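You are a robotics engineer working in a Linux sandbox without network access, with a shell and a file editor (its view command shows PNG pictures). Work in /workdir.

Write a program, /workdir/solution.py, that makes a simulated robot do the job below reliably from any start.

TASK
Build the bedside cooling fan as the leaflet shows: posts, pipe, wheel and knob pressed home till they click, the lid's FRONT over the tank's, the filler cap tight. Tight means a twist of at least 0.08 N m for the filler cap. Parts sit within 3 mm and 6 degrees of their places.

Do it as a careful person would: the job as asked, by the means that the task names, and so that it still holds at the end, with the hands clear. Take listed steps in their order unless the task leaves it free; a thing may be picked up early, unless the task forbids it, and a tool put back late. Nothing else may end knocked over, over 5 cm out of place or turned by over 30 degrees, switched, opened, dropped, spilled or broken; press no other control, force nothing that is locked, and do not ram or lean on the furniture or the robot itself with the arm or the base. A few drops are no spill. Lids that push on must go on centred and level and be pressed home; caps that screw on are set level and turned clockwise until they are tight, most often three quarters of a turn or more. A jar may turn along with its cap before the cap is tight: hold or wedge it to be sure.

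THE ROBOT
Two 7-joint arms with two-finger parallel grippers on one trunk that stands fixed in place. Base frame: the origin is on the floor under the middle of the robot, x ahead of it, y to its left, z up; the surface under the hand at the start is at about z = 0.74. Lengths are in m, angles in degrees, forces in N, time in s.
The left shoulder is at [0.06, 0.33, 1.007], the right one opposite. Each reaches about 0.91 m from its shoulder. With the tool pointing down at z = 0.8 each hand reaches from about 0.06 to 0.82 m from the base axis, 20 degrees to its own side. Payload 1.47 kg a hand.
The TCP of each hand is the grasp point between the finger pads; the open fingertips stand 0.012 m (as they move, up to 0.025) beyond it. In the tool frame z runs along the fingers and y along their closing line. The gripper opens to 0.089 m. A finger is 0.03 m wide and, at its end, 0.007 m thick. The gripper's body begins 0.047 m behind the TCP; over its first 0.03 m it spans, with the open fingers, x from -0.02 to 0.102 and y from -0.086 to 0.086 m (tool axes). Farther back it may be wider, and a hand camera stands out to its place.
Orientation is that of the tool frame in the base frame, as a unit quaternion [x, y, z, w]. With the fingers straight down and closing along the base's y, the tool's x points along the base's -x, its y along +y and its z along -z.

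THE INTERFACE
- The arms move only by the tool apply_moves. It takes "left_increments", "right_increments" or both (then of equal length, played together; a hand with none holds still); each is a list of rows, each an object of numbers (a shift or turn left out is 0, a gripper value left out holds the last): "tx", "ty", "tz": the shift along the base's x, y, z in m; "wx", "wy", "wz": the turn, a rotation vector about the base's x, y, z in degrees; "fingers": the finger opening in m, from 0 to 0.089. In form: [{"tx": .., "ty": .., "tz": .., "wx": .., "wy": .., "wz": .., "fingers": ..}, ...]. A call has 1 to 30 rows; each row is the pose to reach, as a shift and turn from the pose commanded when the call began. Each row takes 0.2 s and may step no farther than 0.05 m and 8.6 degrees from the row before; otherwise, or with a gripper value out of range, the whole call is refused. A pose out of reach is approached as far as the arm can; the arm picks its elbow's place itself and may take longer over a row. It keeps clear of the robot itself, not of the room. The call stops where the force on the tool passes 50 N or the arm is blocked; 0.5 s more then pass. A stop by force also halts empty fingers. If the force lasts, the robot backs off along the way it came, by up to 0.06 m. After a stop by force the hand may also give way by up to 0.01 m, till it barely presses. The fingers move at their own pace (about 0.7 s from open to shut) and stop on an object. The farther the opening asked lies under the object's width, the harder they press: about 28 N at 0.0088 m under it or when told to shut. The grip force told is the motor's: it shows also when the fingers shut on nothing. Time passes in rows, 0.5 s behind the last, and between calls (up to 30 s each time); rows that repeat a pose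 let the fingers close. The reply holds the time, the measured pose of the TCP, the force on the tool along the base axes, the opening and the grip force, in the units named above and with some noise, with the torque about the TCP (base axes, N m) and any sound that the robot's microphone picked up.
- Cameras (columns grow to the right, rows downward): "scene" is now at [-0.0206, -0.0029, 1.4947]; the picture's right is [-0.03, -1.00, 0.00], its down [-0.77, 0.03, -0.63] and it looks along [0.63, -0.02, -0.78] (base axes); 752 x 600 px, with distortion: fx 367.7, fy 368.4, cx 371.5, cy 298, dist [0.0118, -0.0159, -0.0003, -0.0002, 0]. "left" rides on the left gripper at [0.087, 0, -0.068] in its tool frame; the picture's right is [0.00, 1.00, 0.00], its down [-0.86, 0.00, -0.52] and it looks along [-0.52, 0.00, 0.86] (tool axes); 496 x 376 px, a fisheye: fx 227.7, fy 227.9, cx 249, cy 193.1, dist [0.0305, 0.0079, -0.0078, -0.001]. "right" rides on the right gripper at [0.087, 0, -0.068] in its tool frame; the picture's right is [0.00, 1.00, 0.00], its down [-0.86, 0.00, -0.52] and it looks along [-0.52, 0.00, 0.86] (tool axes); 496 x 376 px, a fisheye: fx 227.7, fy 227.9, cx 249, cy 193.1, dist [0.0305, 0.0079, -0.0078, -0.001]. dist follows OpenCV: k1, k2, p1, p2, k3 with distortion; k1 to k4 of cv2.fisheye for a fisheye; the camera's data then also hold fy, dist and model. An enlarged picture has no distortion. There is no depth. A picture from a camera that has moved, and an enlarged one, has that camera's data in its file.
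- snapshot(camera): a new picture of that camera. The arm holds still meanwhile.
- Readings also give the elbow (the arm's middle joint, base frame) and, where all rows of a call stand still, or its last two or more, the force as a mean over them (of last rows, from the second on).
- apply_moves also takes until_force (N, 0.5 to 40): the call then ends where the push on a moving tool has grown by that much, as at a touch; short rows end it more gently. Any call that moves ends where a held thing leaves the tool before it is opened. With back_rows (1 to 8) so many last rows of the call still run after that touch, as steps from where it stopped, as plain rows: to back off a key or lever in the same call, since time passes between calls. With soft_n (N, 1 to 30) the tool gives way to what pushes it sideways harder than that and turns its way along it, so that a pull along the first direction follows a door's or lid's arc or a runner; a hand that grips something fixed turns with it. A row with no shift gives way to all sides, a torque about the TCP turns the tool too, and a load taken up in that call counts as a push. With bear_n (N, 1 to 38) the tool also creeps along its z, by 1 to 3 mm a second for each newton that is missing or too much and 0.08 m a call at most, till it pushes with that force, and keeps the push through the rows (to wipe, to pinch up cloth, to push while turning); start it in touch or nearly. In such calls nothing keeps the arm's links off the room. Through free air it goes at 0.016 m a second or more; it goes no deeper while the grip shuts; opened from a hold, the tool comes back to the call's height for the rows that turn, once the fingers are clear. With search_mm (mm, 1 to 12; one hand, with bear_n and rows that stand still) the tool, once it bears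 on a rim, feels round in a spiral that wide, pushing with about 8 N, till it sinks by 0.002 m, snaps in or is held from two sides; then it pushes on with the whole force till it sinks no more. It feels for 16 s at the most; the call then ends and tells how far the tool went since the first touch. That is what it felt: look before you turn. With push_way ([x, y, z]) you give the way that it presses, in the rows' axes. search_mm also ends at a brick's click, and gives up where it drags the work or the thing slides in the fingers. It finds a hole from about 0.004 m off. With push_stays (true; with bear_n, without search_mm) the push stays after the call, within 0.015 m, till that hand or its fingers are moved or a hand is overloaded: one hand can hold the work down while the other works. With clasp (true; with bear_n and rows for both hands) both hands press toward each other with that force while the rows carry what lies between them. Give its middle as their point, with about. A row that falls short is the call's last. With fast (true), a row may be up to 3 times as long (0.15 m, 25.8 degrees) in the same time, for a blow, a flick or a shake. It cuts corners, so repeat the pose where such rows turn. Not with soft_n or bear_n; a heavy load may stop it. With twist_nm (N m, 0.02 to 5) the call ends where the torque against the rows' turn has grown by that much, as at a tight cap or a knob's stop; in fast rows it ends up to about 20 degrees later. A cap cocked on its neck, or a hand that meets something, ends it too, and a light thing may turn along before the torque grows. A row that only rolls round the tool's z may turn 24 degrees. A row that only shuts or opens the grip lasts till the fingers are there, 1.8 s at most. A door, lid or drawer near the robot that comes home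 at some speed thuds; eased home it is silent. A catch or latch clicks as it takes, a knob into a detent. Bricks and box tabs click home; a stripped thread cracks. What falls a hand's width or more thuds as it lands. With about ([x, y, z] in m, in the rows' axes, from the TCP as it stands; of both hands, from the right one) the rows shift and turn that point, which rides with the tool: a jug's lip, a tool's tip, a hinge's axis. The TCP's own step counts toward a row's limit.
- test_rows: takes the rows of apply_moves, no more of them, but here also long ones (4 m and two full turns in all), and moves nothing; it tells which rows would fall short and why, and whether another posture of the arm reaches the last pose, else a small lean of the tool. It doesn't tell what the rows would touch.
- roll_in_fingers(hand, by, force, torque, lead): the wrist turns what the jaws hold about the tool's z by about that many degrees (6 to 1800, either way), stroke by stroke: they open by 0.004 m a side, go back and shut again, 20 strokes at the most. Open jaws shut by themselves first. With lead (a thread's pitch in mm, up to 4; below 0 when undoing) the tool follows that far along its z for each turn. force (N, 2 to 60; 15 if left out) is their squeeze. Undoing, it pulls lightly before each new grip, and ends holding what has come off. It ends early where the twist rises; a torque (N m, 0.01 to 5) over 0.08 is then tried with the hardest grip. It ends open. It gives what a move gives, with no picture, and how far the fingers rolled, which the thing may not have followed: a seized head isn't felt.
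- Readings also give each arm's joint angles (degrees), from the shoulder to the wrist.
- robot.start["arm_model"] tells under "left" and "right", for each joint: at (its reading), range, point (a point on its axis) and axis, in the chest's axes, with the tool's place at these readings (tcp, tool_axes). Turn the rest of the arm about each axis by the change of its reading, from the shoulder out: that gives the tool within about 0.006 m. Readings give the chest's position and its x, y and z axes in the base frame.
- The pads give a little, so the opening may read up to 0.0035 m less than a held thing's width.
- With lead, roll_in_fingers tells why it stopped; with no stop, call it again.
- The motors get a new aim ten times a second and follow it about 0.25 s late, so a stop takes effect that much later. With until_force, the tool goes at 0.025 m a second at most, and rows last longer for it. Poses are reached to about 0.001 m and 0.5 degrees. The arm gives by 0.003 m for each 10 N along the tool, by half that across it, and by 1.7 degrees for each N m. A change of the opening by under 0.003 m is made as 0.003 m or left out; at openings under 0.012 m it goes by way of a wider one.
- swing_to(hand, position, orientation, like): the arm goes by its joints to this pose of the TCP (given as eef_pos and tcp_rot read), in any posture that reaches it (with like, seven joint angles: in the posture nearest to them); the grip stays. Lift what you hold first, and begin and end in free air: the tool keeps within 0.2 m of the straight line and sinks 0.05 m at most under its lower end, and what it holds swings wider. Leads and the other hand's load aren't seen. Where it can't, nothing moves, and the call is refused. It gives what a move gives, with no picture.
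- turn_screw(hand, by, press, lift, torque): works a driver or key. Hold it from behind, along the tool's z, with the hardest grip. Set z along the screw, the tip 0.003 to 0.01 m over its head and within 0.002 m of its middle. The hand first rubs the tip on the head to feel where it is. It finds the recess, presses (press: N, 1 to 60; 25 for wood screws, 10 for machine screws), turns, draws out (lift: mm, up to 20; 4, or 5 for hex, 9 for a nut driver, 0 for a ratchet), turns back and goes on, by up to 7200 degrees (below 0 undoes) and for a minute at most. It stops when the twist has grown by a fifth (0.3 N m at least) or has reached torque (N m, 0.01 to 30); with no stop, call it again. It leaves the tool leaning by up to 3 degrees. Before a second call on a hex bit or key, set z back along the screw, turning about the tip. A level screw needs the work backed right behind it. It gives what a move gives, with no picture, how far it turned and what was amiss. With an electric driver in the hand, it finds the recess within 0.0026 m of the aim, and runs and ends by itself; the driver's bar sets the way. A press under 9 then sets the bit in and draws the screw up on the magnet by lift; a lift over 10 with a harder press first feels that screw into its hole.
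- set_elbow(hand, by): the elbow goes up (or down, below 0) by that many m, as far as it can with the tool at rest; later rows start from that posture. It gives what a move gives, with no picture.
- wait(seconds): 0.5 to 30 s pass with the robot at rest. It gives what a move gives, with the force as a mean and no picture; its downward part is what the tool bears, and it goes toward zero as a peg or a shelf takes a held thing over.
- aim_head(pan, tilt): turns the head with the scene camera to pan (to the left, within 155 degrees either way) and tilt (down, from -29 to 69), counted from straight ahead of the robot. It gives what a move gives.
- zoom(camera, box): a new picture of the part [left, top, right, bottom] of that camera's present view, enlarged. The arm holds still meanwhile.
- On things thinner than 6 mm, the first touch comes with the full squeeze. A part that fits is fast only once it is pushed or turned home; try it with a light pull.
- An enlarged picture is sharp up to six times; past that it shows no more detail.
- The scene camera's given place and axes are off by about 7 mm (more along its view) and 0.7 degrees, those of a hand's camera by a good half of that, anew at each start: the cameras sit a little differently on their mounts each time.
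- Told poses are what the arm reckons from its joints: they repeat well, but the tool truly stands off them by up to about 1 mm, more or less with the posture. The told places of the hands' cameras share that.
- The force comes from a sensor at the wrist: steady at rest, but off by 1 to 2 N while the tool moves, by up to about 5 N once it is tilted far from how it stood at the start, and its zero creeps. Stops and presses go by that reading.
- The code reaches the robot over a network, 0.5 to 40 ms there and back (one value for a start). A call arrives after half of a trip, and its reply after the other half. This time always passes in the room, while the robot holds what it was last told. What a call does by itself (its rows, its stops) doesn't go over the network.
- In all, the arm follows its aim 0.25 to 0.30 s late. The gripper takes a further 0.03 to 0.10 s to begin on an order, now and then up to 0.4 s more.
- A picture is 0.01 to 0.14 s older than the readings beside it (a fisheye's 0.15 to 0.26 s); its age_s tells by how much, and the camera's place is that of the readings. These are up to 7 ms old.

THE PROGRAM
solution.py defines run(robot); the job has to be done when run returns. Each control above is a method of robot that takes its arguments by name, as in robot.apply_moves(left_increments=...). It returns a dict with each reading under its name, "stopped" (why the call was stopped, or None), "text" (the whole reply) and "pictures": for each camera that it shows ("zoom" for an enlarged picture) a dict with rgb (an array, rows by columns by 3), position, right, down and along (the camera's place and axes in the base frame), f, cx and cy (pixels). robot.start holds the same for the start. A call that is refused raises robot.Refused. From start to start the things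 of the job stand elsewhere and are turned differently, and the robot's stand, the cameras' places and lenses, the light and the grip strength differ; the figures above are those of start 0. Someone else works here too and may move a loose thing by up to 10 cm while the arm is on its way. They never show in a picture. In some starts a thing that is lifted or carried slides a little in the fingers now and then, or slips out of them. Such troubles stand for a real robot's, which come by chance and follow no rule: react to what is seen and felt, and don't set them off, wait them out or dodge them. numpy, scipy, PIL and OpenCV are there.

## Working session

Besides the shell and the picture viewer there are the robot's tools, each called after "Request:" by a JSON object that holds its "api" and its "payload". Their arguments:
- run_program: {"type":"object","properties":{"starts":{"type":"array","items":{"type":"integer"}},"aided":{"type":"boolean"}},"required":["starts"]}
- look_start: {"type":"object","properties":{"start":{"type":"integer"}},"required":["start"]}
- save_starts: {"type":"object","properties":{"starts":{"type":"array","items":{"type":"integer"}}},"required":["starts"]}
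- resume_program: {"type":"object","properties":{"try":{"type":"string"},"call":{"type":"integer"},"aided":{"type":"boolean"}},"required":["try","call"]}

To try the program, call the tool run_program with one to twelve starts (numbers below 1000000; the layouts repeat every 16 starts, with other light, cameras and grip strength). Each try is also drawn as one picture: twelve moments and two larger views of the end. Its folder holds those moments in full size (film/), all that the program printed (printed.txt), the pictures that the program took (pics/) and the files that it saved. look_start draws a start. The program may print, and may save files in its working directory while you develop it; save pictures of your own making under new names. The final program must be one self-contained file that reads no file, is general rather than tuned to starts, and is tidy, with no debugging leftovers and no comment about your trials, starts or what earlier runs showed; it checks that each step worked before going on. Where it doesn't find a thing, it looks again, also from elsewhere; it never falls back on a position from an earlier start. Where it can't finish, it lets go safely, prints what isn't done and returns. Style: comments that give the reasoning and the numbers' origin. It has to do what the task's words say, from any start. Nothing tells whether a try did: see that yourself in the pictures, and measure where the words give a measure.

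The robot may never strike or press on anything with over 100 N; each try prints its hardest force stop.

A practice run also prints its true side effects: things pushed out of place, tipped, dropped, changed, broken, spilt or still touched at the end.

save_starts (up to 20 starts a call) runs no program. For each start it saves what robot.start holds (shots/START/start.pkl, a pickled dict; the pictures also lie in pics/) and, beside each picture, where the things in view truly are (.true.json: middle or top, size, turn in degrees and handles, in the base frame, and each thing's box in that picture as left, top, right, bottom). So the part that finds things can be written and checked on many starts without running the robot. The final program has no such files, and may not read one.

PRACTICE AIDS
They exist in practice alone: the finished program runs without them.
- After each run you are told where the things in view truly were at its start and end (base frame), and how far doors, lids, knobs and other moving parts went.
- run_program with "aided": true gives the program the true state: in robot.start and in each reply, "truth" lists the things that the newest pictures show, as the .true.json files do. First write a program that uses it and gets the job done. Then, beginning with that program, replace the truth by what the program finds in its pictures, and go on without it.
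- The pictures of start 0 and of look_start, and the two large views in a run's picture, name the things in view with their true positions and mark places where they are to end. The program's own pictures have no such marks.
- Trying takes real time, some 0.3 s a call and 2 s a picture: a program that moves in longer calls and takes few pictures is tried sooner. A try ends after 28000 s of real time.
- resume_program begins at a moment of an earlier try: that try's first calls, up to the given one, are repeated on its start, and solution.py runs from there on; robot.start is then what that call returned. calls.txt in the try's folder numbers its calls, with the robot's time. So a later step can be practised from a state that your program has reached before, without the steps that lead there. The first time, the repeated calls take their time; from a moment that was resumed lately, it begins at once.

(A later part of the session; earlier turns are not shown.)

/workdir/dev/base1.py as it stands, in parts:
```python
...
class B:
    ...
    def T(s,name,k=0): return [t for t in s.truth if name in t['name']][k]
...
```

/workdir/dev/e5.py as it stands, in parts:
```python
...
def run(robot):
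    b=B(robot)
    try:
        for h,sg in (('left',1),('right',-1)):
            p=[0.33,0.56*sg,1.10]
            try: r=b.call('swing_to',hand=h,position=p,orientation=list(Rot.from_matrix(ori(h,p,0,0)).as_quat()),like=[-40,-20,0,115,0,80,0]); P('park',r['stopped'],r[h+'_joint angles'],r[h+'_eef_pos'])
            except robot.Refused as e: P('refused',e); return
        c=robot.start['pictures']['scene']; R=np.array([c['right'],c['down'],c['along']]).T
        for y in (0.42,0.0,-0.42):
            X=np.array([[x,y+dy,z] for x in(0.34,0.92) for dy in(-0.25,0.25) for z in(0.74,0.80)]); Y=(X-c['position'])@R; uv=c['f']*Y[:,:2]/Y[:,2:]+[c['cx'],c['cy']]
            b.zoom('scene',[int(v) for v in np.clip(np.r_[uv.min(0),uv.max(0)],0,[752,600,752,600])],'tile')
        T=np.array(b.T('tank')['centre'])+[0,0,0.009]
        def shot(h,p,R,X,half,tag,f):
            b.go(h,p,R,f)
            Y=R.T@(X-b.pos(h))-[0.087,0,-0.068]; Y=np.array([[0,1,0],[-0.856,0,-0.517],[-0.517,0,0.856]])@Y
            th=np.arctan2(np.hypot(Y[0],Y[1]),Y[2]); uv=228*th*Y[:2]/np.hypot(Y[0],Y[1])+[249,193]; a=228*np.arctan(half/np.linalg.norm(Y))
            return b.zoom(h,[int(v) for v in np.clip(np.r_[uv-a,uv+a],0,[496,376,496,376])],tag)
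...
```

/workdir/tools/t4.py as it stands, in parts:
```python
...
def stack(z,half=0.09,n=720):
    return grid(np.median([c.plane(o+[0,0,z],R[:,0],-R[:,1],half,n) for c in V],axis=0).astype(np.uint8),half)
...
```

View /workdir/tmp/a.png

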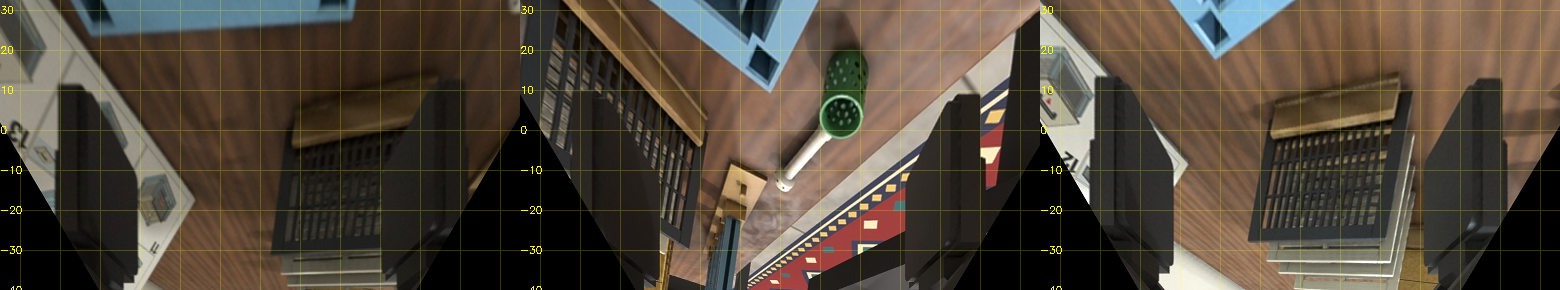

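```bash
cd /workdir; mkdir -p src; cat > src/a_head.py <<'EOF'
"""Builds the bedside cooling fan as its leaflet shows.

The scene camera finds all things roughly. Each hand's camera is calibrated on the tank and
then measures a part just before it is taken, again in the fingers over its seat, and once
more where it was left. All three are fits of small solid models to the edges in a picture.
The same models tell the planner which grips and paths are free.

Lengths are in m and angles in degrees, except in the models, which are given in mm.
"""
import itertools
from dataclasses import dataclass

import cv2
import numpy as np
from scipy.optimize import least_squares
from scipy.spatial.transform import Rotation

MM = 0.001
TABLE = 0.74
X, Y, Z = np.eye(3)


class Trouble(Exception):
    """A step did not go as planned. The caller lets go, looks again and tries anew."""


# ---------------------------------------------------------------------------------------------
# Poses (4 x 4 matrices)
# ---------------------------------------------------------------------------------------------

def norm(v):
    return np.linalg.norm(v, axis=-1)


def unit(v):
    return v / (norm(v)[..., None] + 1e-12)


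def wrap(angle, period=360):
    return (angle + period / 2) % period - period / 2


def heading(v):
    return np.degrees(np.arctan2(v[..., 1], v[..., 0]))


def angle_between(a, b):
    return np.degrees(np.arccos(np.clip((unit(a) * unit(b)).sum(-1), -1, 1)))


def shift(x=0.0, y=0.0, z=0.0):
    pose = np.eye(4)
    pose[:3, 3] = x, y, z
    return pose


def turn(vector):
    """The turn by a rotation vector in degrees."""
    pose = np.eye(4)
    pose[:3, :3] = cv2.Rodrigues(np.radians(np.asarray(vector, float)))[0]
    return pose


def turn_between(start, end):
    """The rotation vector (base axes, degrees) that takes one orientation to the other."""
    return Rotation.from_matrix(end[:3, :3] @ start[:3, :3].T).as_rotvec(degrees=True)


def moved(pose, by=(0, 0, 0), spin=(0, 0, 0), about=None):
    """The pose turned about a point (its origin if none is given), then shifted; base axes."""
    about = pose[:3, 3] if about is None else about
    return shift(*(about + by)) @ turn(spin) @ shift(*-about) @ pose


def inverse(pose):
    return np.linalg.inv(pose)


def carry(pose, points):
    return points @ pose[:3, :3].T + pose[:3, 3]


def upright(x, y, z=TABLE, yaw=0.0):
    return shift(x, y, z) @ turn(yaw * Z)


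def yaw_of(pose):
    return heading(pose[:3, 0])


def tilt_of(pose):
    return angle_between(pose[:3, 2], Z)


def spread(reach, step):
    """Evenly spaced values from -reach to reach, with 0 among them."""
    count = int(reach / step + 1e-6)
    return np.arange(-count, count + 1) * step


def lattice(xs, ys, zs=(0.0,)):
    return np.stack(np.meshgrid(xs, ys, zs, indexing="ij"), -1).reshape(-1, 3).astype(float)


EOF
cat > src/b_shapes.py <<'EOF'
# ---------------------------------------------------------------------------------------------
# Solid models
# ---------------------------------------------------------------------------------------------

@dataclass
class Solid:
    """A block, or a drum with its axis along z."""
    centre: np.ndarray
    half: np.ndarray
    is_drum: bool
    colour: str
    edged: bool


def block(xs, ys, zs, colour=None, edged=True):
    """Each extent is a (from, to) pair or a half width about 0, in mm."""
    low, high = np.array([(-e, e) if np.isscalar(e) else sorted(e) for e in (xs, ys, zs)]).T * MM
    return Solid((low + high) / 2, (high - low) / 2, False, colour, edged)


def drum(radius, zs, colour=None, at=(0, 0), edged=True):
    return Solid(np.array([*at, np.mean(zs)]) * MM,
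                 np.array([radius, radius, (zs[1] - zs[0]) / 2]) * MM, True, colour, edged)


def line(start, end):
    """Points along an edge with its direction: rows of six numbers. The ends are in mm."""
    start, end = np.array(start, float), np.array(end, float)
    count = int(np.clip(norm(end - start) / 2, 2, 16))
    share = (np.arange(count)[:, None] + 1) / (count + 1)
    return np.c_[(start + share * (end - start)) * MM, np.tile(unit(end - start), (count, 1))]


def frame(half_x, half_y, z, at=(0, 0)):
    corners = [(at[0] + i * half_x, at[1] + j * half_y, z)
               for i, j in ((1, 1), (-1, 1), (-1, -1), (1, -1))]
    return np.vstack([line(corners[k - 1], corners[k]) for k in range(4)])


def circle(radius, z, at=(0, 0)):
    a = np.linspace(0, 2 * np.pi, int(np.clip(4 * radius, 12, 48)), endpoint=False)
    points = np.c_[at[0] + radius * np.cos(a), at[1] + radius * np.sin(a), np.full(len(a), z)]
    return np.c_[points * MM, -np.sin(a), np.cos(a), 0 * a]


class Shape:
    """Solids in a thing's own frame (origin under its middle), and further edges drawn on it."""

    def __init__(self, solids, marks=()):
        self.solids = solids
        self.centres = np.array([s.centre for s in solids])
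        self.halves = np.array([s.half for s in solids])
        self.drums = np.array([s.is_drum for s in solids])
        low, high = (self.centres - self.halves).min(0), (self.centres + self.halves).max(0)
        self.corners = lattice(*zip(low, high))
        self.middle, self.size = (low + high) / 2, high - low
        self.height = high[2]
        edges = [np.zeros((0, 6)), *marks]
        for solid in (s for s in solids if s.edged):
            (x, y, z), (a, b, c) = solid.centre / MM, solid.half / MM
            for level in (z - c, z + c):
                edges.append(circle(a, level, (x, y)) if solid.is_drum
                             else frame(a, b, level, (x, y)))
            if not solid.is_drum:
                edges += [line((x + i, y + j, z - c), (x + i, y + j, z + c))
                          for i in (-a, a) for j in (-b, b)]
        self.edges = np.vstack(edges)

    def edges_from(self, eye):
        """All edges, with the outlines that the drums have for this eye (own frame)."""
        edges = [self.edges]
        for solid in (s for s in self.solids if s.is_drum and s.edged):
            to_eye, radius = (eye - solid.centre)[:2], solid.half[0]
            if norm(to_eye) > 1.5 * radius:
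                for side in (-1, 1):
                    a = np.radians(heading(to_eye)) + side * np.arccos(radius / norm(to_eye))
                    mid = solid.centre + radius * np.array([np.cos(a), np.sin(a), 0])
                    edges.append(line((mid - solid.half * Z) / MM, (mid + solid.half * Z) / MM))
        return np.vstack(edges)

    def entries(self, eye, rays, grow=0.0):
        """For each ray and solid, how many ray lengths from the eye it enters (inf: never)."""
        origin, half = eye - self.centres, np.maximum(self.halves + grow, 1e-5)
        rays = np.where(abs(rays) < 1e-9, 1e-9, rays)[:, None]
        first, second = (-half - origin) / rays, (half - origin) / rays
        enter, leave = np.minimum(first, second).max(-1), np.maximum(first, second).min(-1)
        a = (rays[..., :2] ** 2).sum(-1)
        b = (rays[..., :2] * origin[:, :2]).sum(-1)
        square = b ** 2 - a * ((origin[:, :2] ** 2).sum(-1) - half[:, 0] ** 2)
        root = np.sqrt(np.maximum(square, 0))
        enter = np.where(self.drums, np.maximum(enter, (-b - root) / a), enter)
        leave = np.where(self.drums, np.minimum(leave, (-b + root) / a), leave)
        return np.where((enter < leave) & (enter > 0), enter, np.inf)

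    def distance(self, points):
        """How far each point (own frame) is from the surface; below 0 inside."""
        offset = points[:, None] - self.centres
        out = abs(offset) - self.halves
        out[:, self.drums, 0] = norm(offset[:, self.drums, :2]) - self.halves[self.drums, 0]
        out[:, self.drums, 1] = -1
        return (norm(np.maximum(out, 0)) + np.minimum(out.max(-1), 0)).min(-1)


@dataclass(eq=False)
class Thing:
    name: str
    shape: Shape
    pose: np.ndarray

    def at(self, pose):
        return Thing(self.name, self.shape, pose)

    @property
    def middle(self):
        return carry(self.pose, self.shape.middle)

    @property
    def corners(self):
        return carry(self.pose, self.shape.corners)

    def entries(self, eye, rays, grow=0.0):
        return self.shape.entries(carry(inverse(self.pose), eye), rays @ self.pose[:3, :3], grow)


def first_hit(things, eye, rays, grow=0.0):
    depths = [thing.entries(eye, rays, grow).min(1) for thing in things]
    return np.min(depths, axis=0) if depths else np.full(len(rays), np.inf)


EOF
cat > src/c_parts.py <<'EOF'
# The kit's sizes, measured in calibrated pictures from several sides. FRONT is at -y.
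CORNERS = ((1, 1), (-1, 1), (1, -1), (-1, -1))
RIM, SOCKET = 40, 71.5
RING_AT, ROD_AT, CUP_AT = (-22, 21), (26, 26), (0, -27)
SPINDLE_AT, NECK_AT = (42.5, -50), (49, 53)


def tank_shape():
    walls = [block(*sides[::order], (0, RIM), "blue", False)
             for s in (-1, 1) for sides in [(84, (67 * s, 84 * s))] for order in (1, -1)]
    bosses = [block((60 * i, 84 * i), (60 * j, 84 * j), (0, RIM), "blue", False)
              for i, j in CORNERS]
    inside = [block(67, 67, (0, 3), edged=False), block(49, (46, 48), (0, 30), edged=False),
              block((46, 48), 49, (0, 30), edged=False),
              block((-48, -46), 49, (0, 30), edged=False),
              drum(24, (3, 42), "dark", CUP_AT), drum(21, (3, 16), None, RING_AT),
              drum(5, (3, 27), None, ROD_AT), drum(2.4, (27, 62), None, ROD_AT)]
    marks = [frame(83.8, 83.8, RIM), frame(84, 84, 0)]
    for s in (-67, 67):
        marks += [line((-58, s, RIM), (58, s, RIM)), line((s, -58, RIM), (s, 58, RIM))]
    marks += [frame(8, 8, RIM, (SOCKET * i, SOCKET * j)) for i, j in CORNERS]
    return Shape(walls + bosses + inside, marks)


def post_shape():
    """A square bar on a tenon, with a groove 6 mm wide down each side."""
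    grooves = [line((*at, 18), (*at, 132)) for a in (-3, 3) for b in (-10, 10)
               for at in ((a, b), (b, a))]
    return Shape([block(10, 10, (18, 138), "blue"), block(7, 7, (0, 18), "blue")], grooves)


SHAPES = {
    "tank": tank_shape(),
    "basket": Shape([drum(17, (0, 36), "green")], [circle(14.8, 36)]),
    "pump": Shape([drum(13.5, (0, 50), "dark"), drum(4, (50, 62), "dark")]),
    "float": Shape([drum(13.8, (2.5, 19.5), "orange"), drum(11.2, (0, 22), "orange")],
                   [circle(3, 22)]),
    "motor": Shape([drum(20, (0, 37)), drum(18, (37, 38), "pale", edged=False),
                    drum(2.5, (38, 53), "pale")]),
    "pipe": Shape([drum(8, (0, 14), "pale"), drum(6, (14, 77), "pale"),
                   drum(12, (80, 88), "pale"), drum(9, (77, 91), "pale")]),
    "wheel": Shape([drum(29, (0, 61), "grey"), drum(29, (61, 63), "pale")], [circle(22, 63)]),
    "pad": Shape([block(48, 7.4, (0, 138), "straw")]),
    "post": post_shape(),
    "panel": Shape([block(66, 2, (0, 119), "pale")]),
    "grille": Shape([block(66, 2, (0, 119), "dark")]),
    "lid": Shape([block(86, 86, (0, 12), "pale"), block(40, 7, (31, 44), "dark"),
                  block((30, 40), 7, (12, 31), edged=False),
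                  block((-40, -30), 7, (12, 31), edged=False),
                  drum(11.5, (12, 23), None, NECK_AT, False), drum(8.7, (23, 23.4), "dark", NECK_AT),
                  drum(3, (12, 25), None, SPINDLE_AT)], [circle(10, 13, SPINDLE_AT)]),
    "knob": Shape([drum(11.7, (0, 18), "red")]),
    "cap": Shape([drum(16.3, (0, 16), "navy")]),
}


EOF
cat > src/d_view.py <<'EOF'
# ---------------------------------------------------------------------------------------------
# Pictures, and fitting the models to them
# ---------------------------------------------------------------------------------------------

def ramp(value, zero, one):
    return np.clip((value - zero) / (one - zero), 0, 1)


def colour_maps(rgb):
    """How well each pixel (white-balanced, paper white = 1) matches each colour, 0 to 1."""
    hue, sat, value = cv2.split(cv2.cvtColor(rgb, cv2.COLOR_RGB2HSV))

    def near(centre, full, none):
        return ramp(abs(wrap(hue - centre)), none, full)

    grey = ramp(sat, 0.34, 0.2)
    return {
        "blue": near(205, 20, 40) * ramp(sat, 0.15, 0.3),
        "navy": near(220, 12, 25) * ramp(sat, 0.4, 0.55),
        "green": near(135, 30, 50) * ramp(sat, 0.2, 0.35),
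        "orange": near(24, 10, 18) * ramp(sat * value, 0.3, 0.45),
        "red": near(358, 8, 15) * ramp(sat, 0.4, 0.55),
        "straw": near(42, 8, 15) * ramp(sat, 0.3, 0.42),
        "wood": near(20, 9, 16) * ramp(sat, 0.12, 0.25),
        "grey": grey,
        "pale": grey * ramp(value, 0.3, 0.5),
        "dark": grey * ramp(value, 0.55, 0.4),
    }


def camera_pose(picture):
    pose = shift(*picture["position"])
    axes = np.array([picture["right"], picture["down"], picture["along"]]).T
    pose[:3, :3] = Rotation.from_matrix(axes).as_matrix()
    return pose


class View:
    """An enlarged (and so undistorted) picture with the pose of its camera."""
    DIRECTIONS = 12

    def __init__(self, picture, pose, white):
        self.rgb, self.pose, self.white = picture["rgb"], pose, white
        self.told = camera_pose(picture)
        self.f, self.centre = picture["f"], np.array([picture["cx"], picture["cy"]])
        self.size = np.array(self.rgb.shape[1::-1])
        self.cache = {}

    @property
    def eye(self):
        return self.pose[:3, 3]

    def project(self, points):
        local = (points - self.eye) @ self.pose[:3, :3]
        return self.f * local[..., :2] / np.maximum(local[..., 2:], 0.01) + self.centre

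    def rays(self, pixels):
        flat = (pixels - self.centre) / self.f
        return np.concatenate([flat, np.ones_like(flat[..., :1])], -1) @ self.pose[:3, :3].T

    def on_level(self, pixels, z):
        rays = self.rays(pixels)
        return self.eye + rays * (z - self.eye[2]) / np.minimum(rays[..., 2:], -0.01)

    def shows(self, pixels, border=3):
        return ((pixels >= border) & (pixels <= self.size - 1 - border)).all(-1)

    def pixels_per_mm(self, point):
        return self.f * MM / max((point - self.eye) @ self.pose[:3, 2], 0.05)

    def cached(self, key, make):
        if key not in self.cache:
            self.cache[key] = make()
        return self.cache[key]

    def smooth(self, sigma):
        return self.cached(("smooth", sigma), lambda: cv2.GaussianBlur(
            (self.rgb / self.white).astype(np.float32), (0, 0), sigma))

    def colour(self, name):
        return self.cached("colours", lambda: colour_maps(self.smooth(1.2)))[name]

    def edge_maps(self, slack):
        """Per direction of the normal: how clear an edge lies within slack pixels, 0 to 1."""
        def make():
            image = np.log(self.smooth(1.0) + 0.15)  # so that an edge in shade counts as well
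            dx, dy = (cv2.Sobel(image, -1, i, 1 - i) / 8 for i in (1, 0))
            xx, xy, yy = ((a * b).sum(-1) for a, b in ((dx, dx), (dx, dy), (dy, dy)))
            usual = 3 * np.median(np.sqrt(xx + yy)) + 0.01
            disc = cv2.getStructuringElement(cv2.MORPH_ELLIPSE, (2 * slack + 1,) * 2)
            maps = []
            for a in np.arange(self.DIRECTIONS) * np.pi / self.DIRECTIONS:
                # The change across the edge less that along it: grain and corners cancel.
                across = (xx - yy) * float(np.cos(2 * a)) + 2 * xy * float(np.sin(2 * a))
                strength = np.sqrt(np.maximum(across, 0))
                clear = strength / (strength + usual)
                maps.append(cv2.GaussianBlur(cv2.dilate(clear, disc), (0, 0), 0.7 * slack))
            return np.array(maps)
        return self.cached(("edges", slack), make)

    def read(self, image, pixels, layer=None):
        """The nearest pixels' values; 0 outside the picture."""
        col, row = np.moveaxis(np.clip(np.rint(pixels), 0, self.size - 1).astype(int), -1, 0)
        return (image[row, col] if layer is None else image[layer, row, col]) * self.shows(pixels)

    def visible_edges(self, thing, others):
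        """Points on the edges that nothing hides, and the edges' normals in the picture."""
        edges = thing.shape.edges_from(carry(inverse(thing.pose), self.eye))
        points, along = carry(thing.pose, edges[:, :3]), edges[:, 3:] @ thing.pose[:3, :3].T
        rays, pixels = points - self.eye, self.project(points)
        along = self.project(points + along * MM) - pixels
        seen = (self.shows(pixels) & (norm(along) > 0.15 * self.pixels_per_mm(thing.middle))
                & (first_hit([thing], self.eye, rays, -0.2 * MM) > 1)
                & (first_hit(others, self.eye, rays, 0.5 * MM) > 1))
        return points[seen], unit(along[seen])[:, ::-1] * (1, -1)

    def visible_faces(self, thing, others):
        """Points on the thing's faces by colour, and points in a band just outside its outline."""
        band = 4 * MM
        pixels = self.project(thing.corners)
        margin = band / MM * self.pixels_per_mm(thing.middle)
        low = np.clip(pixels.min(0) - margin, 0, self.size)
        high = np.clip(pixels.max(0) + margin, 0, self.size)
        # An additive sequence covers the box evenly without lining up with thin faces.
        rays = self.rays(low + (high - low) * (np.arange(500)[:, None] * [0.754878, 0.56984] % 1))
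        depths, wider = thing.entries(self.eye, rays), first_hit([thing], self.eye, rays, band)
        depth, hidden = depths.min(1), first_hit(others, self.eye, rays)
        colours = np.array([s.colour or "" for s in thing.shape.solids])[depths.argmin(1)]
        faces = {}
        for colour in set(colours[depth < hidden]) - {""}:
            chosen = (depth < hidden) & (colours == colour)
            faces[colour] = self.eye + rays[chosen] * depth[chosen, None]
        around = np.isinf(depth) & np.isfinite(wider) & np.isinf(hidden)
        return faces, self.eye + rays[around] * wider[around, None]

    def likeness(self, thing, others, shifts, slack):
        """Per shift of the thing: how well its edges and how well its colours match, 0 to 1."""
        points, normals = self.visible_edges(thing, others)
        faces, around = self.visible_faces(thing, others)
        if len(points) < 8 or not faces:
            return np.zeros((2, len(shifts)))
        shifts = shifts[:, None]
        layer = np.rint(heading(normals) / 180 * self.DIRECTIONS).astype(int) % self.DIRECTIONS
        slack = int(np.clip(round(slack / MM * self.pixels_per_mm(thing.middle)), 1, 4))
        edges = self.read(self.edge_maps(slack), self.project(points + shifts), layer).mean(1)
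        colours = sum(self.read(self.colour(name), self.project(face + shifts)).sum(1)
                      for name, face in faces.items()) / sum(map(len, faces.values()))
        if len(around):
            main = self.colour(max(faces, key=lambda name: len(faces[name])))
            colours = colours * (1 - 0.7 * self.read(main, self.project(around + shifts)).mean(1))
        return np.array([edges, colours])

    def nearest_edges(self, pixels, normals, reach):
        """Along each normal: the offset (pixels) of the likeliest edge, and whether there is one."""
        offsets = spread(reach + 1.5, 0.5)
        lines = pixels[:, None] + normals[:, None] * offsets[:, None]
        profile = 0
        for aside in (-2, -1, 0, 1, 2):
            at = (lines + aside * normals[:, None, ::-1] * (1, -1)).astype(np.float32)
            profile = profile + cv2.remap(self.smooth(0.8), at, None, cv2.INTER_CUBIC,
                                          borderMode=cv2.BORDER_REPLICATE) / 5
        slope = norm(profile[:, 2:] - profile[:, :-2])
        before, here, after = slope[:, :-2], slope[:, 1:-1], slope[:, 2:]
        offsets = offsets[2:-2]
        merit = np.sqrt(here) * np.exp(-(offsets / reach) ** 2) * (here >= before) * (here > after)
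        best = np.arange(len(pixels)), merit.argmax(1)
        bend = np.minimum(before[best] - 2 * here[best] + after[best], -1e-9)
        found = (merit[best] > 0) & (here[best] > 0.012)
        return np.where(found, offsets[best[1]] + (before[best] - after[best]) / bend / 4, 0), found


def search(view, thing, others, poses, shifts, slack):
    """The best of these poses of the thing under these shifts, with its likeness (0 to 1)."""
    best = (-1, None)
    for pose in poses:
        merit = view.likeness(thing.at(pose), others, shifts, slack).mean(0)
        if merit.max() > best[0]:
            best = merit.max(), moved(pose, shifts[merit.argmax()])
    return best


def fit(views, thing, others, freedom, axes=None, reaches=(2.5, 1.5, 0.8, 0.6)):
    """Draws the model's edges onto those of the pictures.

    freedom: how far the pose may be off, as three shifts (mm) along and three turns (degrees)
    about the frame axes (by default the base's axes through the thing's middle).
    reaches: how far from the model an edge is looked for in each round, in mm.
    Returns the pose and the share of its visible edges that the pictures confirm.
    """
    axes = shift(*thing.middle) if axes is None else axes
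    rotation, pivot = axes[:3, :3], axes[:3, 3]
    scale = np.array(freedom) * ([MM] * 3 + [np.pi / 180] * 3)
    state, pose, share = np.zeros(6), thing.pose, 0.0
    for reach in reaches:
        slopes, gaps, widths, confirmed = [], [], [], []
        for view in views:
            points, normals = view.visible_edges(thing.at(pose), others)
            if len(points) < 8:
                continue
            pixels = view.project(points)
            width = max(reach * view.pixels_per_mm(thing.middle), 2)
            gap, found = view.nearest_edges(pixels, normals, width)
            motions = [*rotation.T[:, None], *np.cross(rotation.T[:, None], points - pivot)]
            slope = [((view.project(points + 1e-5 * m) - pixels) * normals).sum(1) / 1e-5
                     for m in motions]
            slopes.append(np.transpose(slope)[found] * scale)
            gaps.append(gap[found])
            widths.append(np.full(found.sum(), width / 3))
            confirmed.append(found & (abs(gap) < 0.55 * width))
        if not slopes:
            return pose, 0.0
        slope, gap, width = np.vstack(slopes), np.hstack(gaps), np.hstack(widths)
        step = np.zeros(6)
        for softness in (3, 2, 1, 1):
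            # Robust weights. Neighbouring points err alike, hence the wide 1.5 pixels each.
            weight = 1 / (1 + ((gap - slope @ step) / (softness * width)) ** 2) ** 2 / 1.5 ** 2
            step = np.linalg.solve((slope.T * weight) @ slope + np.eye(6),
                                   (slope.T * weight) @ gap - state)
        state += step
        change = state * scale
        pose = moved(thing.pose, rotation @ change[:3], np.degrees(rotation @ change[3:]), pivot)
        share = np.hstack(confirmed).mean()
    return pose, share


EOF
cat > tools/env.py <<'EOF'
"""exec the src files for offline work"""
import glob, pickle, time, sys
for _f in sorted(glob.glob('/workdir/src/[a-y]_*.py')): exec(compile(open(_f).read(),_f,'exec'))
np.set_printoptions(precision=2, suppress=True, linewidth=200)
def draw(view,things,others=(),k=1,crop=None,size=None,text=''):
    im=np.ascontiguousarray(view.rgb[...,::-1]); lo=np.zeros(2)
    if crop is not None:
        p=view.project(np.vstack([t.corners for t in things])); c=(p.min(0)+p.max(0))/2; h=(p.max(0)-p.min(0)).max()/2*crop
        k=size/(2*h); lo=c-h; im=cv2.warpAffine(im,np.array([[k,0,-lo[0]*k],[0,k,-lo[1]*k]]),(size,size),flags=cv2.INTER_CUBIC)
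    elif k!=1: im=cv2.warpAffine(im,np.array([[k,0,0.],[0,k,0]]),tuple((view.size*k).astype(int)),flags=cv2.INTER_CUBIC)
    for t in things:
        pts,_=view.visible_edges(t,[o for o in list(things)+list(others) if o is not t])
        for u in (view.project(pts)-lo)*k: cv2.circle(im,tuple(np.rint(u*16).astype(int)),12,(255,0,255),-1,cv2.LINE_AA,4)
    cv2.putText(im,text,(3,13),0,0.42,(0,255,255),1)
    return im
def sheet(ims,cols,name='tmp/a.png'):
    h=max(i.shape[0] for i in ims); w=max(i.shape[1] for i in ims); M=np.zeros((-(-len(ims)//cols)*h,cols*w,3),np.uint8)
    for k,i in enumerate(ims): M[k//cols*h:k//cols*h+i.shape[0],k%cols*w:k%cols*w+i.shape[1]]=i
    cv2.imwrite('/workdir/'+name,M)
def from_truth(t):
    n=t['name'].split()[-1]; s=SHAPES[n]; P=upright(*t['centre'],t['yaw'])
    return Thing(n,s,P@shift(z=-s.height/2))
EOF
cat > tools/t6.py <<'EOF'
from env import *
out={}; ims=[]
for s in (17,19,21,23,29,30):
  L=pickle.load(open(f'runs/007_start{s}/log.pkl','rb')); T=from_truth(L[-1]['truth'][0])
  for h in('left','right'):
    t0=time.time()
    V=[View(l['pic'],camera_pose(l['pic']),np.array([200.,200,200])) for l in L if l['tag']=='cal' and l['hand']==h]
    M=[];info=[]
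    for v in V:
        m,P=search(v,T,[],[T.pose],lattice(spread(.014,.002),spread(.014,.002),spread(.009,.003)),1.2*MM)
        P,sh=fit([v],T.at(P),[],[3,3,4,1,1,1]); info.append((m,sh))
        pts,n=v.visible_edges(T.at(P),[]); px=v.project(pts); g,ok=v.nearest_edges(px,n,2)
        loc=carry(inverse(P),pts); ok&=(abs(loc[:,:2]).max(1)>0.083)&(loc[:,2]>0.03)
        M.append((loc[ok],(px+n*g[:,None])[ok],n[ok]))
    def res(x):
        r=[]
        for v,(loc,px,n) in zip(V,M):
            v.pose=v.told@shift(*x[:3]*MM)@turn(x[3:6]); P=moved(T.pose,x[6:9]*MM,x[9]*Z)
            r.append(((v.project(carry(P,loc*[1+x[10]/83.8,1+x[10]/83.8,1]))-px)*n).sum(1))
        return np.hstack(r)
    o=least_squares(res,np.zeros(11)); o=least_squares(res,o.x,loss='cauchy',f_scale=0.4); x=o.x; out[s,h]=x
    print(s,h,'%.2f'%np.median(abs(o.fun)),x,np.array(info).min(0),'%.1fs'%(time.time()-t0))
    if s==17: ims.append(draw(V[1],[T.at(moved(T.pose,x[6:9]*MM,x[9]*Z))],k=1.5))
pickle.dump(out,open('tmp/cal7.pkl','wb')); sheet(ims,2)
EOF
python3 tools/t6.py
```

```text
17 left 0.27 [-1.29  2.83  3.56  0.08 -0.02 -0.38 -0.45  1.68  0.45  0.11 -1.39] [0.79 0.62] 1.1s
17 right 0.22 [ 1.87 -2.53  5.79 -0.29  0.54 -0.3   0.59  1.74 -3.04  0.05  0.39] [0.77 0.62] 0.9s
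19 left 0.12 [-6.1   2.39 -7.   -0.41  0.36 -0.12 -1.01 -0.58  4.01  0.07  0.95] [0.67 0.62] 0.9s
19 right 0.12 [-3.03 -1.81  4.87  0.22  0.38 -0.28 -0.01 -0.67  0.89  0.22  0.28] [0.69 0.56] 0.8s
21 left 0.32 [  1.46   0.42 -10.95   0.06   0.19  -0.15  -0.09  -1.1    1.38  -0.03   0.4 ] [0.77 0.64] 0.9s
21 right 0.25 [ 3.84 -1.81  1.93  0.17 -0.41  0.57  0.99  2.16  0.87  0.18  0.19] [0.78 0.59] 1.0s
23 left 0.28 [ 0.19 -3.74  2.6   0.2  -0.12  0.5   0.55  1.56 -0.62  0.05 -1.55] [0.75 0.68] 0.8s
23 right 0.22 [ 0.45  3.28 -1.17  0.45 -0.22 -0.1   0.11  0.33  6.79  0.3   1.61] [0.77 0.59] 0.8s
29 left 0.16 [ 2.02  2.06  1.52 -0.19  0.18 -0.04  1.77  1.08 -0.36  0.02  0.53] [0.76 0.63] 0.8s
29 right 0.19 [ 4.25  1.42  5.97 -0.09  0.47  1.23 -1.16  0.64  0.47 -0.6  -1.98] [0.78 0.65] 0.8s
30 left 0.13 [ -4.54   8.94 -16.91  -0.2    0.44  -0.54  -3.37   3.03   8.55   0.4   -0.24] [0.71 0.59] 0.8s
30 right 0.18 [ 2.05 -0.59  5.76  0.16 -0.53  0.41  1.28  1.48 -2.94 -0.19  1.22] [0.75 0.66] 0.8s
```

View /workdir/tmp/a.png

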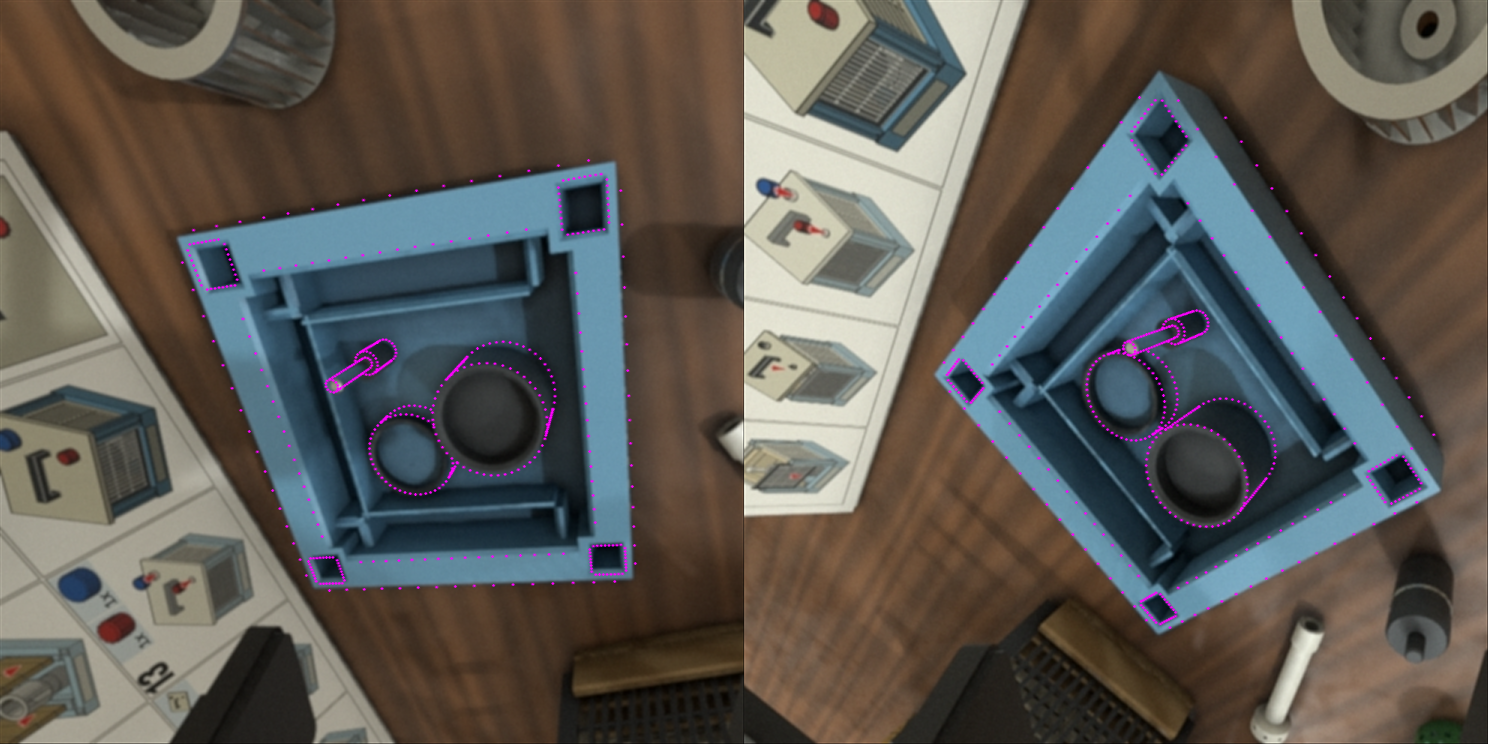

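```bash
cd /workdir; sed -i "s/^            b.go(h,p,R,f)$/            b.go(h,p,R,f); b.call('wait',seconds=0.6)/" dev/e5.py; cat dev/base1.py dev/e5.py > solution.py
```

```text
(no output)
```

Request:
{"api": "run_program", "payload": {"starts": [18,20,24,25,28], "aided": true}}

```text
start 18: the program ran to its end; ended at 114 s after 90 calls; force stops 0; side effects: none; picture: runs/008_start18/film.png
truly, at the start (base frame, m): fan tank middle [0.703, 0.095, 0.771], turned -83.0 degrees; pump basket middle [0.503, -0.078, 0.758], turned 56.0 degrees; water pump middle [0.558, 0.046, 0.771], turned 14.0 degrees; level float middle [0.527, 0.152, 0.751], turned 14.0 degrees; fan motor middle [0.569, -0.061, 0.767], turned 169.0 degrees; straw pad middle [0.735, 0.501, 0.815], turned -29.0 degrees; straw pad middle [0.712, 0.461, 0.815], turned -29.0 degrees; straw pad middle [0.69, 0.421, 0.815], turned -29.0 degrees; louvred side panel middle [0.682, 0.339, 0.805], turned -2.0 degrees; louvred side panel middle [0.681, 0.297, 0.805], turned -2.0 degrees; louvred side panel middle [0.68, 0.263, 0.805], turned -2.0 degrees; front grille middle [0.679, 0.225, 0.805], turned -2.0 degrees; fan lid middle [0.633, -0.267, 0.762], turned -88.0 degrees; sprinkler pipe middle [0.523, 0.242, 0.791], turned -76.0 degrees; blower wheel middle [0.72, -0.092, 0.771], turned 56.0 degrees; corner post middle [0.474, 0.436, 0.817], turned -76.0 degrees
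truly, at the end (base frame, m): fan tank middle [0.703, 0.095, 0.771], turned -83.0 degrees; pump basket middle [0.503, -0.078, 0.758], turned 56.0 degrees; water pump middle [0.558, 0.046, 0.771], turned 14.0 degrees; level float middle [0.527, 0.152, 0.751], turned 14.0 degrees; fan motor middle [0.569, -0.061, 0.767], turned 169.0 degrees; straw pad middle [0.735, 0.501, 0.815], turned -29.0 degrees; straw pad middle [0.712, 0.461, 0.815], turned -29.0 degrees; straw pad middle [0.69, 0.421, 0.815], turned -29.0 degrees; louvred side panel middle [0.682, 0.339, 0.805], turned -2.0 degrees; louvred side panel middle [0.681, 0.297, 0.805], turned -2.0 degrees; louvred side panel middle [0.68, 0.263, 0.805], turned -2.0 degrees; front grille middle [0.679, 0.225, 0.805], turned -2.0 degrees; fan lid middle [0.633, -0.267, 0.762], turned -88.0 degrees; sprinkler pipe middle [0.523, 0.242, 0.791], turned -76.0 degrees; blower wheel middle [0.72, -0.092, 0.771], turned 56.0 degrees; corner post middle [0.474, 0.436, 0.817], turned -76.0 degrees

start 20: the program ran to its end; ended at 113 s after 88 calls; force stops 0; side effects: none; picture: runs/008_start20/film.png
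truly, at the start (base frame, m): fan tank middle [0.685, 0.059, 0.771], turned -110.0 degrees; pump basket middle [0.436, 0.098, 0.758], turned -65.0 degrees; water pump middle [0.51, -0.424, 0.771], turned -81.0 degrees; level float middle [0.486, -0.12, 0.751], turned 86.0 degrees; fan motor middle [0.576, -0.098, 0.767], turned 7.0 degrees; straw pad middle [0.751, 0.474, 0.815], turned 16.0 degrees; straw pad middle [0.764, 0.43, 0.815], turned 16.0 degrees; straw pad middle [0.777, 0.386, 0.815], turned 16.0 degrees; louvred side panel middle [0.703, 0.318, 0.805], turned -3.0 degrees; louvred side panel middle [0.701, 0.276, 0.805], turned -3.0 degrees; louvred side panel middle [0.699, 0.242, 0.805], turned -3.0 degrees; front grille middle [0.697, 0.204, 0.805], turned -3.0 degrees; fan lid middle [0.714, -0.24, 0.762], turned -86.0 degrees; sprinkler pipe middle [0.521, 0.087, 0.75], turned -56.0 degrees; blower wheel middle [0.714, -0.098, 0.771], turned -92.0 degrees; corner post middle [0.537, 0.428, 0.817], turned -107.0 degrees
truly, at the end (base frame, m): fan tank middle [0.685, 0.059, 0.771], turned -110.0 degrees; pump basket middle [0.436, 0.098, 0.758], turned -65.0 degrees; water pump middle [0.51, -0.424, 0.771], turned -81.0 degrees; level float middle [0.486, -0.12, 0.751], turned 86.0 degrees; fan motor middle [0.576, -0.098, 0.767], turned 7.0 degrees; straw pad middle [0.751, 0.474, 0.815], turned 16.0 degrees; straw pad middle [0.764, 0.43, 0.815], turned 16.0 degrees; straw pad middle [0.777, 0.386, 0.815], turned 16.0 degrees; louvred side panel middle [0.703, 0.318, 0.805], turned -3.0 degrees; louvred side panel middle [0.701, 0.276, 0.805], turned -3.0 degrees; louvred side panel middle [0.699, 0.242, 0.805], turned -3.0 degrees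; front grille middle [0.697, 0.204, 0.805], turned -3.0 degrees; fan lid middle [0.714, -0.24, 0.762], turned -86.0 degrees; sprinkler pipe middle [0.521, 0.087, 0.75], turned -56.0 degrees; blower wheel middle [0.714, -0.098, 0.771], turned -92.0 degrees; corner post middle [0.537, 0.428, 0.817], turned -107.0 degrees

start 24: the program ran to its end; ended at 113 s after 88 calls; force stops 0; side effects: none; picture: runs/008_start24/film.png
truly, at the start (base frame, m): fan tank middle [0.702, -0.01, 0.771], turned -97.0 degrees; pump basket middle [0.541, -0.177, 0.758], turned 5.0 degrees; water pump middle [0.607, -0.447, 0.771], turned -93.0 degrees; level float middle [0.469, -0.507, 0.751], turned -120.0 degrees; fan motor middle [0.533, -0.109, 0.767], turned -169.0 degrees; straw pad middle [0.663, 0.429, 0.815], turned 17.0 degrees; straw pad middle [0.677, 0.385, 0.815], turned 17.0 degrees; straw pad middle [0.69, 0.341, 0.815], turned 17.0 degrees; louvred side panel middle [0.657, 0.262, 0.805], turned 9.0 degrees; louvred side panel middle [0.664, 0.22, 0.805], turned 9.0 degrees; louvred side panel middle [0.669, 0.187, 0.805], turned 9.0 degrees; front grille middle [0.674, 0.15, 0.805], turned 9.0 degrees; fan lid middle [0.626, -0.323, 0.762], turned -85.0 degrees; sprinkler pipe middle [0.544, 0.087, 0.75], turned -52.0 degrees; blower wheel middle [0.709, -0.155, 0.771], turned -85.0 degrees; corner post middle [0.529, 0.389, 0.817], turned -101.0 degrees
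truly, at the end (base frame, m): fan tank middle [0.702, -0.01, 0.771], turned -97.0 degrees; pump basket middle [0.541, -0.177, 0.758], turned 5.0 degrees; water pump middle [0.607, -0.447, 0.771], turned -93.0 degrees; level float middle [0.469, -0.507, 0.751], turned -120.0 degrees; fan motor middle [0.533, -0.109, 0.767], turned -169.0 degrees; straw pad middle [0.663, 0.429, 0.815], turned 17.0 degrees; straw pad middle [0.677, 0.385, 0.815], turned 17.0 degrees; straw pad middle [0.69, 0.341, 0.815], turned 17.0 degrees; louvred side panel middle [0.657, 0.262, 0.805], turned 9.0 degrees; louvred side panel middle [0.664, 0.22, 0.805], turned 9.0 degrees; louvred side panel middle [0.669, 0.187, 0.805], turned 9.0 degrees; front grille middle [0.674, 0.15, 0.805], turned 9.0 degrees; fan lid middle [0.626, -0.323, 0.762], turned -85.0 degrees; sprinkler pipe middle [0.544, 0.087, 0.75], turned -52.0 degrees; blower wheel middle [0.709, -0.155, 0.771], turned -85.0 degrees; corner post middle [0.529, 0.389, 0.817], turned -101.0 degrees

start 25: the program ran to its end; ended at 109 s after 88 calls; force stops 0; side effects: none; picture: runs/008_start25/film.png
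truly, at the start (base frame, m): fan tank middle [0.654, 0.01, 0.771], turned -82.0 degrees; pump basket middle [0.417, -0.113, 0.758], turned 128.0 degrees; water pump middle [0.478, -0.092, 0.771], turned 170.0 degrees; level float middle [0.425, -0.224, 0.751], turned 151.0 degrees; fan motor middle [0.423, -0.007, 0.767], turned 0.0 degrees; straw pad middle [0.723, 0.453, 0.815], turned -31.0 degrees; straw pad middle [0.699, 0.413, 0.815], turned -31.0 degrees; straw pad middle [0.675, 0.374, 0.815], turned -31.0 degrees; louvred side panel middle [0.671, 0.256, 0.805], turned -5.0 degrees; louvred side panel middle [0.667, 0.214, 0.805], turned -5.0 degrees; louvred side panel middle [0.665, 0.181, 0.805], turned -5.0 degrees; front grille middle [0.661, 0.143, 0.805], turned -5.0 degrees; fan lid middle [0.61, -0.355, 0.762], turned -88.0 degrees; sprinkler pipe middle [0.435, 0.069, 0.75], turned 146.0 degrees; blower wheel middle [0.57, -0.143, 0.771], turned 160.0 degrees; corner post middle [0.522, 0.391, 0.817], turned -94.0 degrees
truly, at the end (base frame, m): fan tank middle [0.654, 0.01, 0.771], turned -82.0 degrees; pump basket middle [0.417, -0.113, 0.758], turned 128.0 degrees; water pump middle [0.478, -0.092, 0.771], turned 170.0 degrees; level float middle [0.425, -0.224, 0.751], turned 151.0 degrees; fan motor middle [0.423, -0.007, 0.767], turned 0.0 degrees; straw pad middle [0.723, 0.453, 0.815], turned -31.0 degrees; straw pad middle [0.699, 0.413, 0.815], turned -31.0 degrees; straw pad middle [0.675, 0.374, 0.815], turned -31.0 degrees; louvred side panel middle [0.671, 0.256, 0.805], turned -5.0 degrees; louvred side panel middle [0.667, 0.214, 0.805], turned -5.0 degrees; louvred side panel middle [0.665, 0.181, 0.805], turned -5.0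 degrees; front grille middle [0.661, 0.143, 0.805], turned -5.0 degrees; fan lid middle [0.61, -0.355, 0.762], turned -88.0 degrees; sprinkler pipe middle [0.435, 0.069, 0.75], turned 146.0 degrees; blower wheel middle [0.57, -0.143, 0.771], turned 160.0 degrees; corner post middle [0.522, 0.391, 0.817], turned -94.0 degrees

start 28: the program ran to its end; ended at 107 s after 88 calls; force stops 0; side effects: none; picture: runs/008_start28/film.png
truly, at the start (base frame, m): fan tank middle [0.594, 0.104, 0.771], turned -104.0 degrees; pump basket middle [0.445, -0.081, 0.758], turned -180.0 degrees; water pump middle [0.511, -0.162, 0.771], turned 30.0 degrees; level float middle [0.526, -0.458, 0.751], turned 109.0 degrees; fan motor middle [0.41, 0.227, 0.767], turned 40.0 degrees; straw pad middle [0.631, 0.53, 0.815], turned 6.0 degrees; straw pad middle [0.636, 0.485, 0.815], turned 6.0 degrees; straw pad middle [0.64, 0.439, 0.815], turned 6.0 degrees; louvred side panel middle [0.672, 0.359, 0.805], turned 8.0 degrees; louvred side panel middle [0.678, 0.317, 0.805], turned 8.0 degrees; louvred side panel middle [0.682, 0.283, 0.805], turned 8.0 degrees; front grille middle [0.687, 0.246, 0.805], turned 8.0 degrees; fan lid middle [0.638, -0.252, 0.762], turned -92.0 degrees; sprinkler pipe middle [0.516, 0.264, 0.791], turned -90.0 degrees; blower wheel middle [0.647, -0.081, 0.771], turned -90.0 degrees; corner post middle [0.516, 0.464, 0.817], turned -90.0 degrees
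truly, at the end (base frame, m): fan tank middle [0.594, 0.104, 0.771], turned -104.0 degrees; pump basket middle [0.445, -0.081, 0.758], turned -180.0 degrees; water pump middle [0.511, -0.162, 0.771], turned 30.0 degrees; level float middle [0.526, -0.458, 0.751], turned 109.0 degrees; fan motor middle [0.41, 0.227, 0.767], turned 40.0 degrees; straw pad middle [0.631, 0.53, 0.815], turned 6.0 degrees; straw pad middle [0.636, 0.485, 0.815], turned 6.0 degrees; straw pad middle [0.64, 0.439, 0.815], turned 6.0 degrees; louvred side panel middle [0.672, 0.359, 0.805], turned 8.0 degrees; louvred side panel middle [0.678, 0.317, 0.805], turned 8.0 degrees; louvred side panel middle [0.682, 0.283, 0.805], turned 8.0 degrees; front grille middle [0.687, 0.246, 0.805], turned 8.0 degrees; fan lid middle [0.638, -0.252, 0.762], turned -92.0 degrees; sprinkler pipe middle [0.516, 0.264, 0.791], turned -90.0 degrees; blower wheel middle [0.647, -0.081, 0.771], turned -90.0 degrees; corner post middle [0.516, 0.464, 0.817], turned -90.0 degrees
```

```bash
cd /workdir; sed -i 's/(17,19,21,23,29,30)/(18,20,24,25,28)/; s/007_start/008_start/; s/s==17/s==18/' tools/t6.py; python3 tools/t6.py
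```

```text
18 left 0.10 [ 1.07  3.91  4.43  0.06 -0.01  0.28  1.2   0.48 -1.69 -0.31  0.3 ] [0.76 0.67] 1.0s
18 right 0.14 [-3.09 -1.91 -6.75 -0.09  0.29 -0.04 -1.29 -1.13  1.75 -0.37  0.37] [0.74 0.67] 0.9s
20 left 0.12 [ 0.61 -1.33  3.98 -0.39  0.37  0.08  0.42  1.5  -0.33 -0.01  0.4 ] [0.74 0.63] 0.9s
20 right 0.06 [ 1.09 -1.09 -1.24 -0.54 -0.26  0.38 -0.01 -0.03  0.78 -0.05  0.28] [0.72 0.55] 0.9s
24 left 0.11 [-0.85 -2.14 -0.69 -0.37 -0.11 -0.39  1.28 -2.1  -3.54 -0.59  0.5 ] [0.73 0.57] 0.9s
24 right 0.08 [ 1.77  0.13 11.25 -0.14 -0.26  0.18 -0.25  0.57 -0.12 -0.36  0.34] [0.76 0.67] 0.9s
25 left 0.11 [-0.56 -1.58  6.68  0.03  0.06  0.04  0.34 -1.06 -1.    0.37  0.22] [0.77 0.67] 0.8s
25 right 0.06 [ 2.01  0.56  1.47 -0.23  0.3   0.36 -0.14 -0.28  0.61  0.33  0.47] [0.78 0.62] 0.9s
28 left 0.07 [-1.2  -3.62  6.14  0.14  0.26  0.04  0.72  1.32 -1.01  0.28  0.08] [0.81 0.63] 0.9s
28 right 0.12 [-6.45  2.46 -0.9   0.02  0.51 -0.31  0.13 -0.48  1.5   0.26  0.42] [0.78 0.68] 0.9s
```

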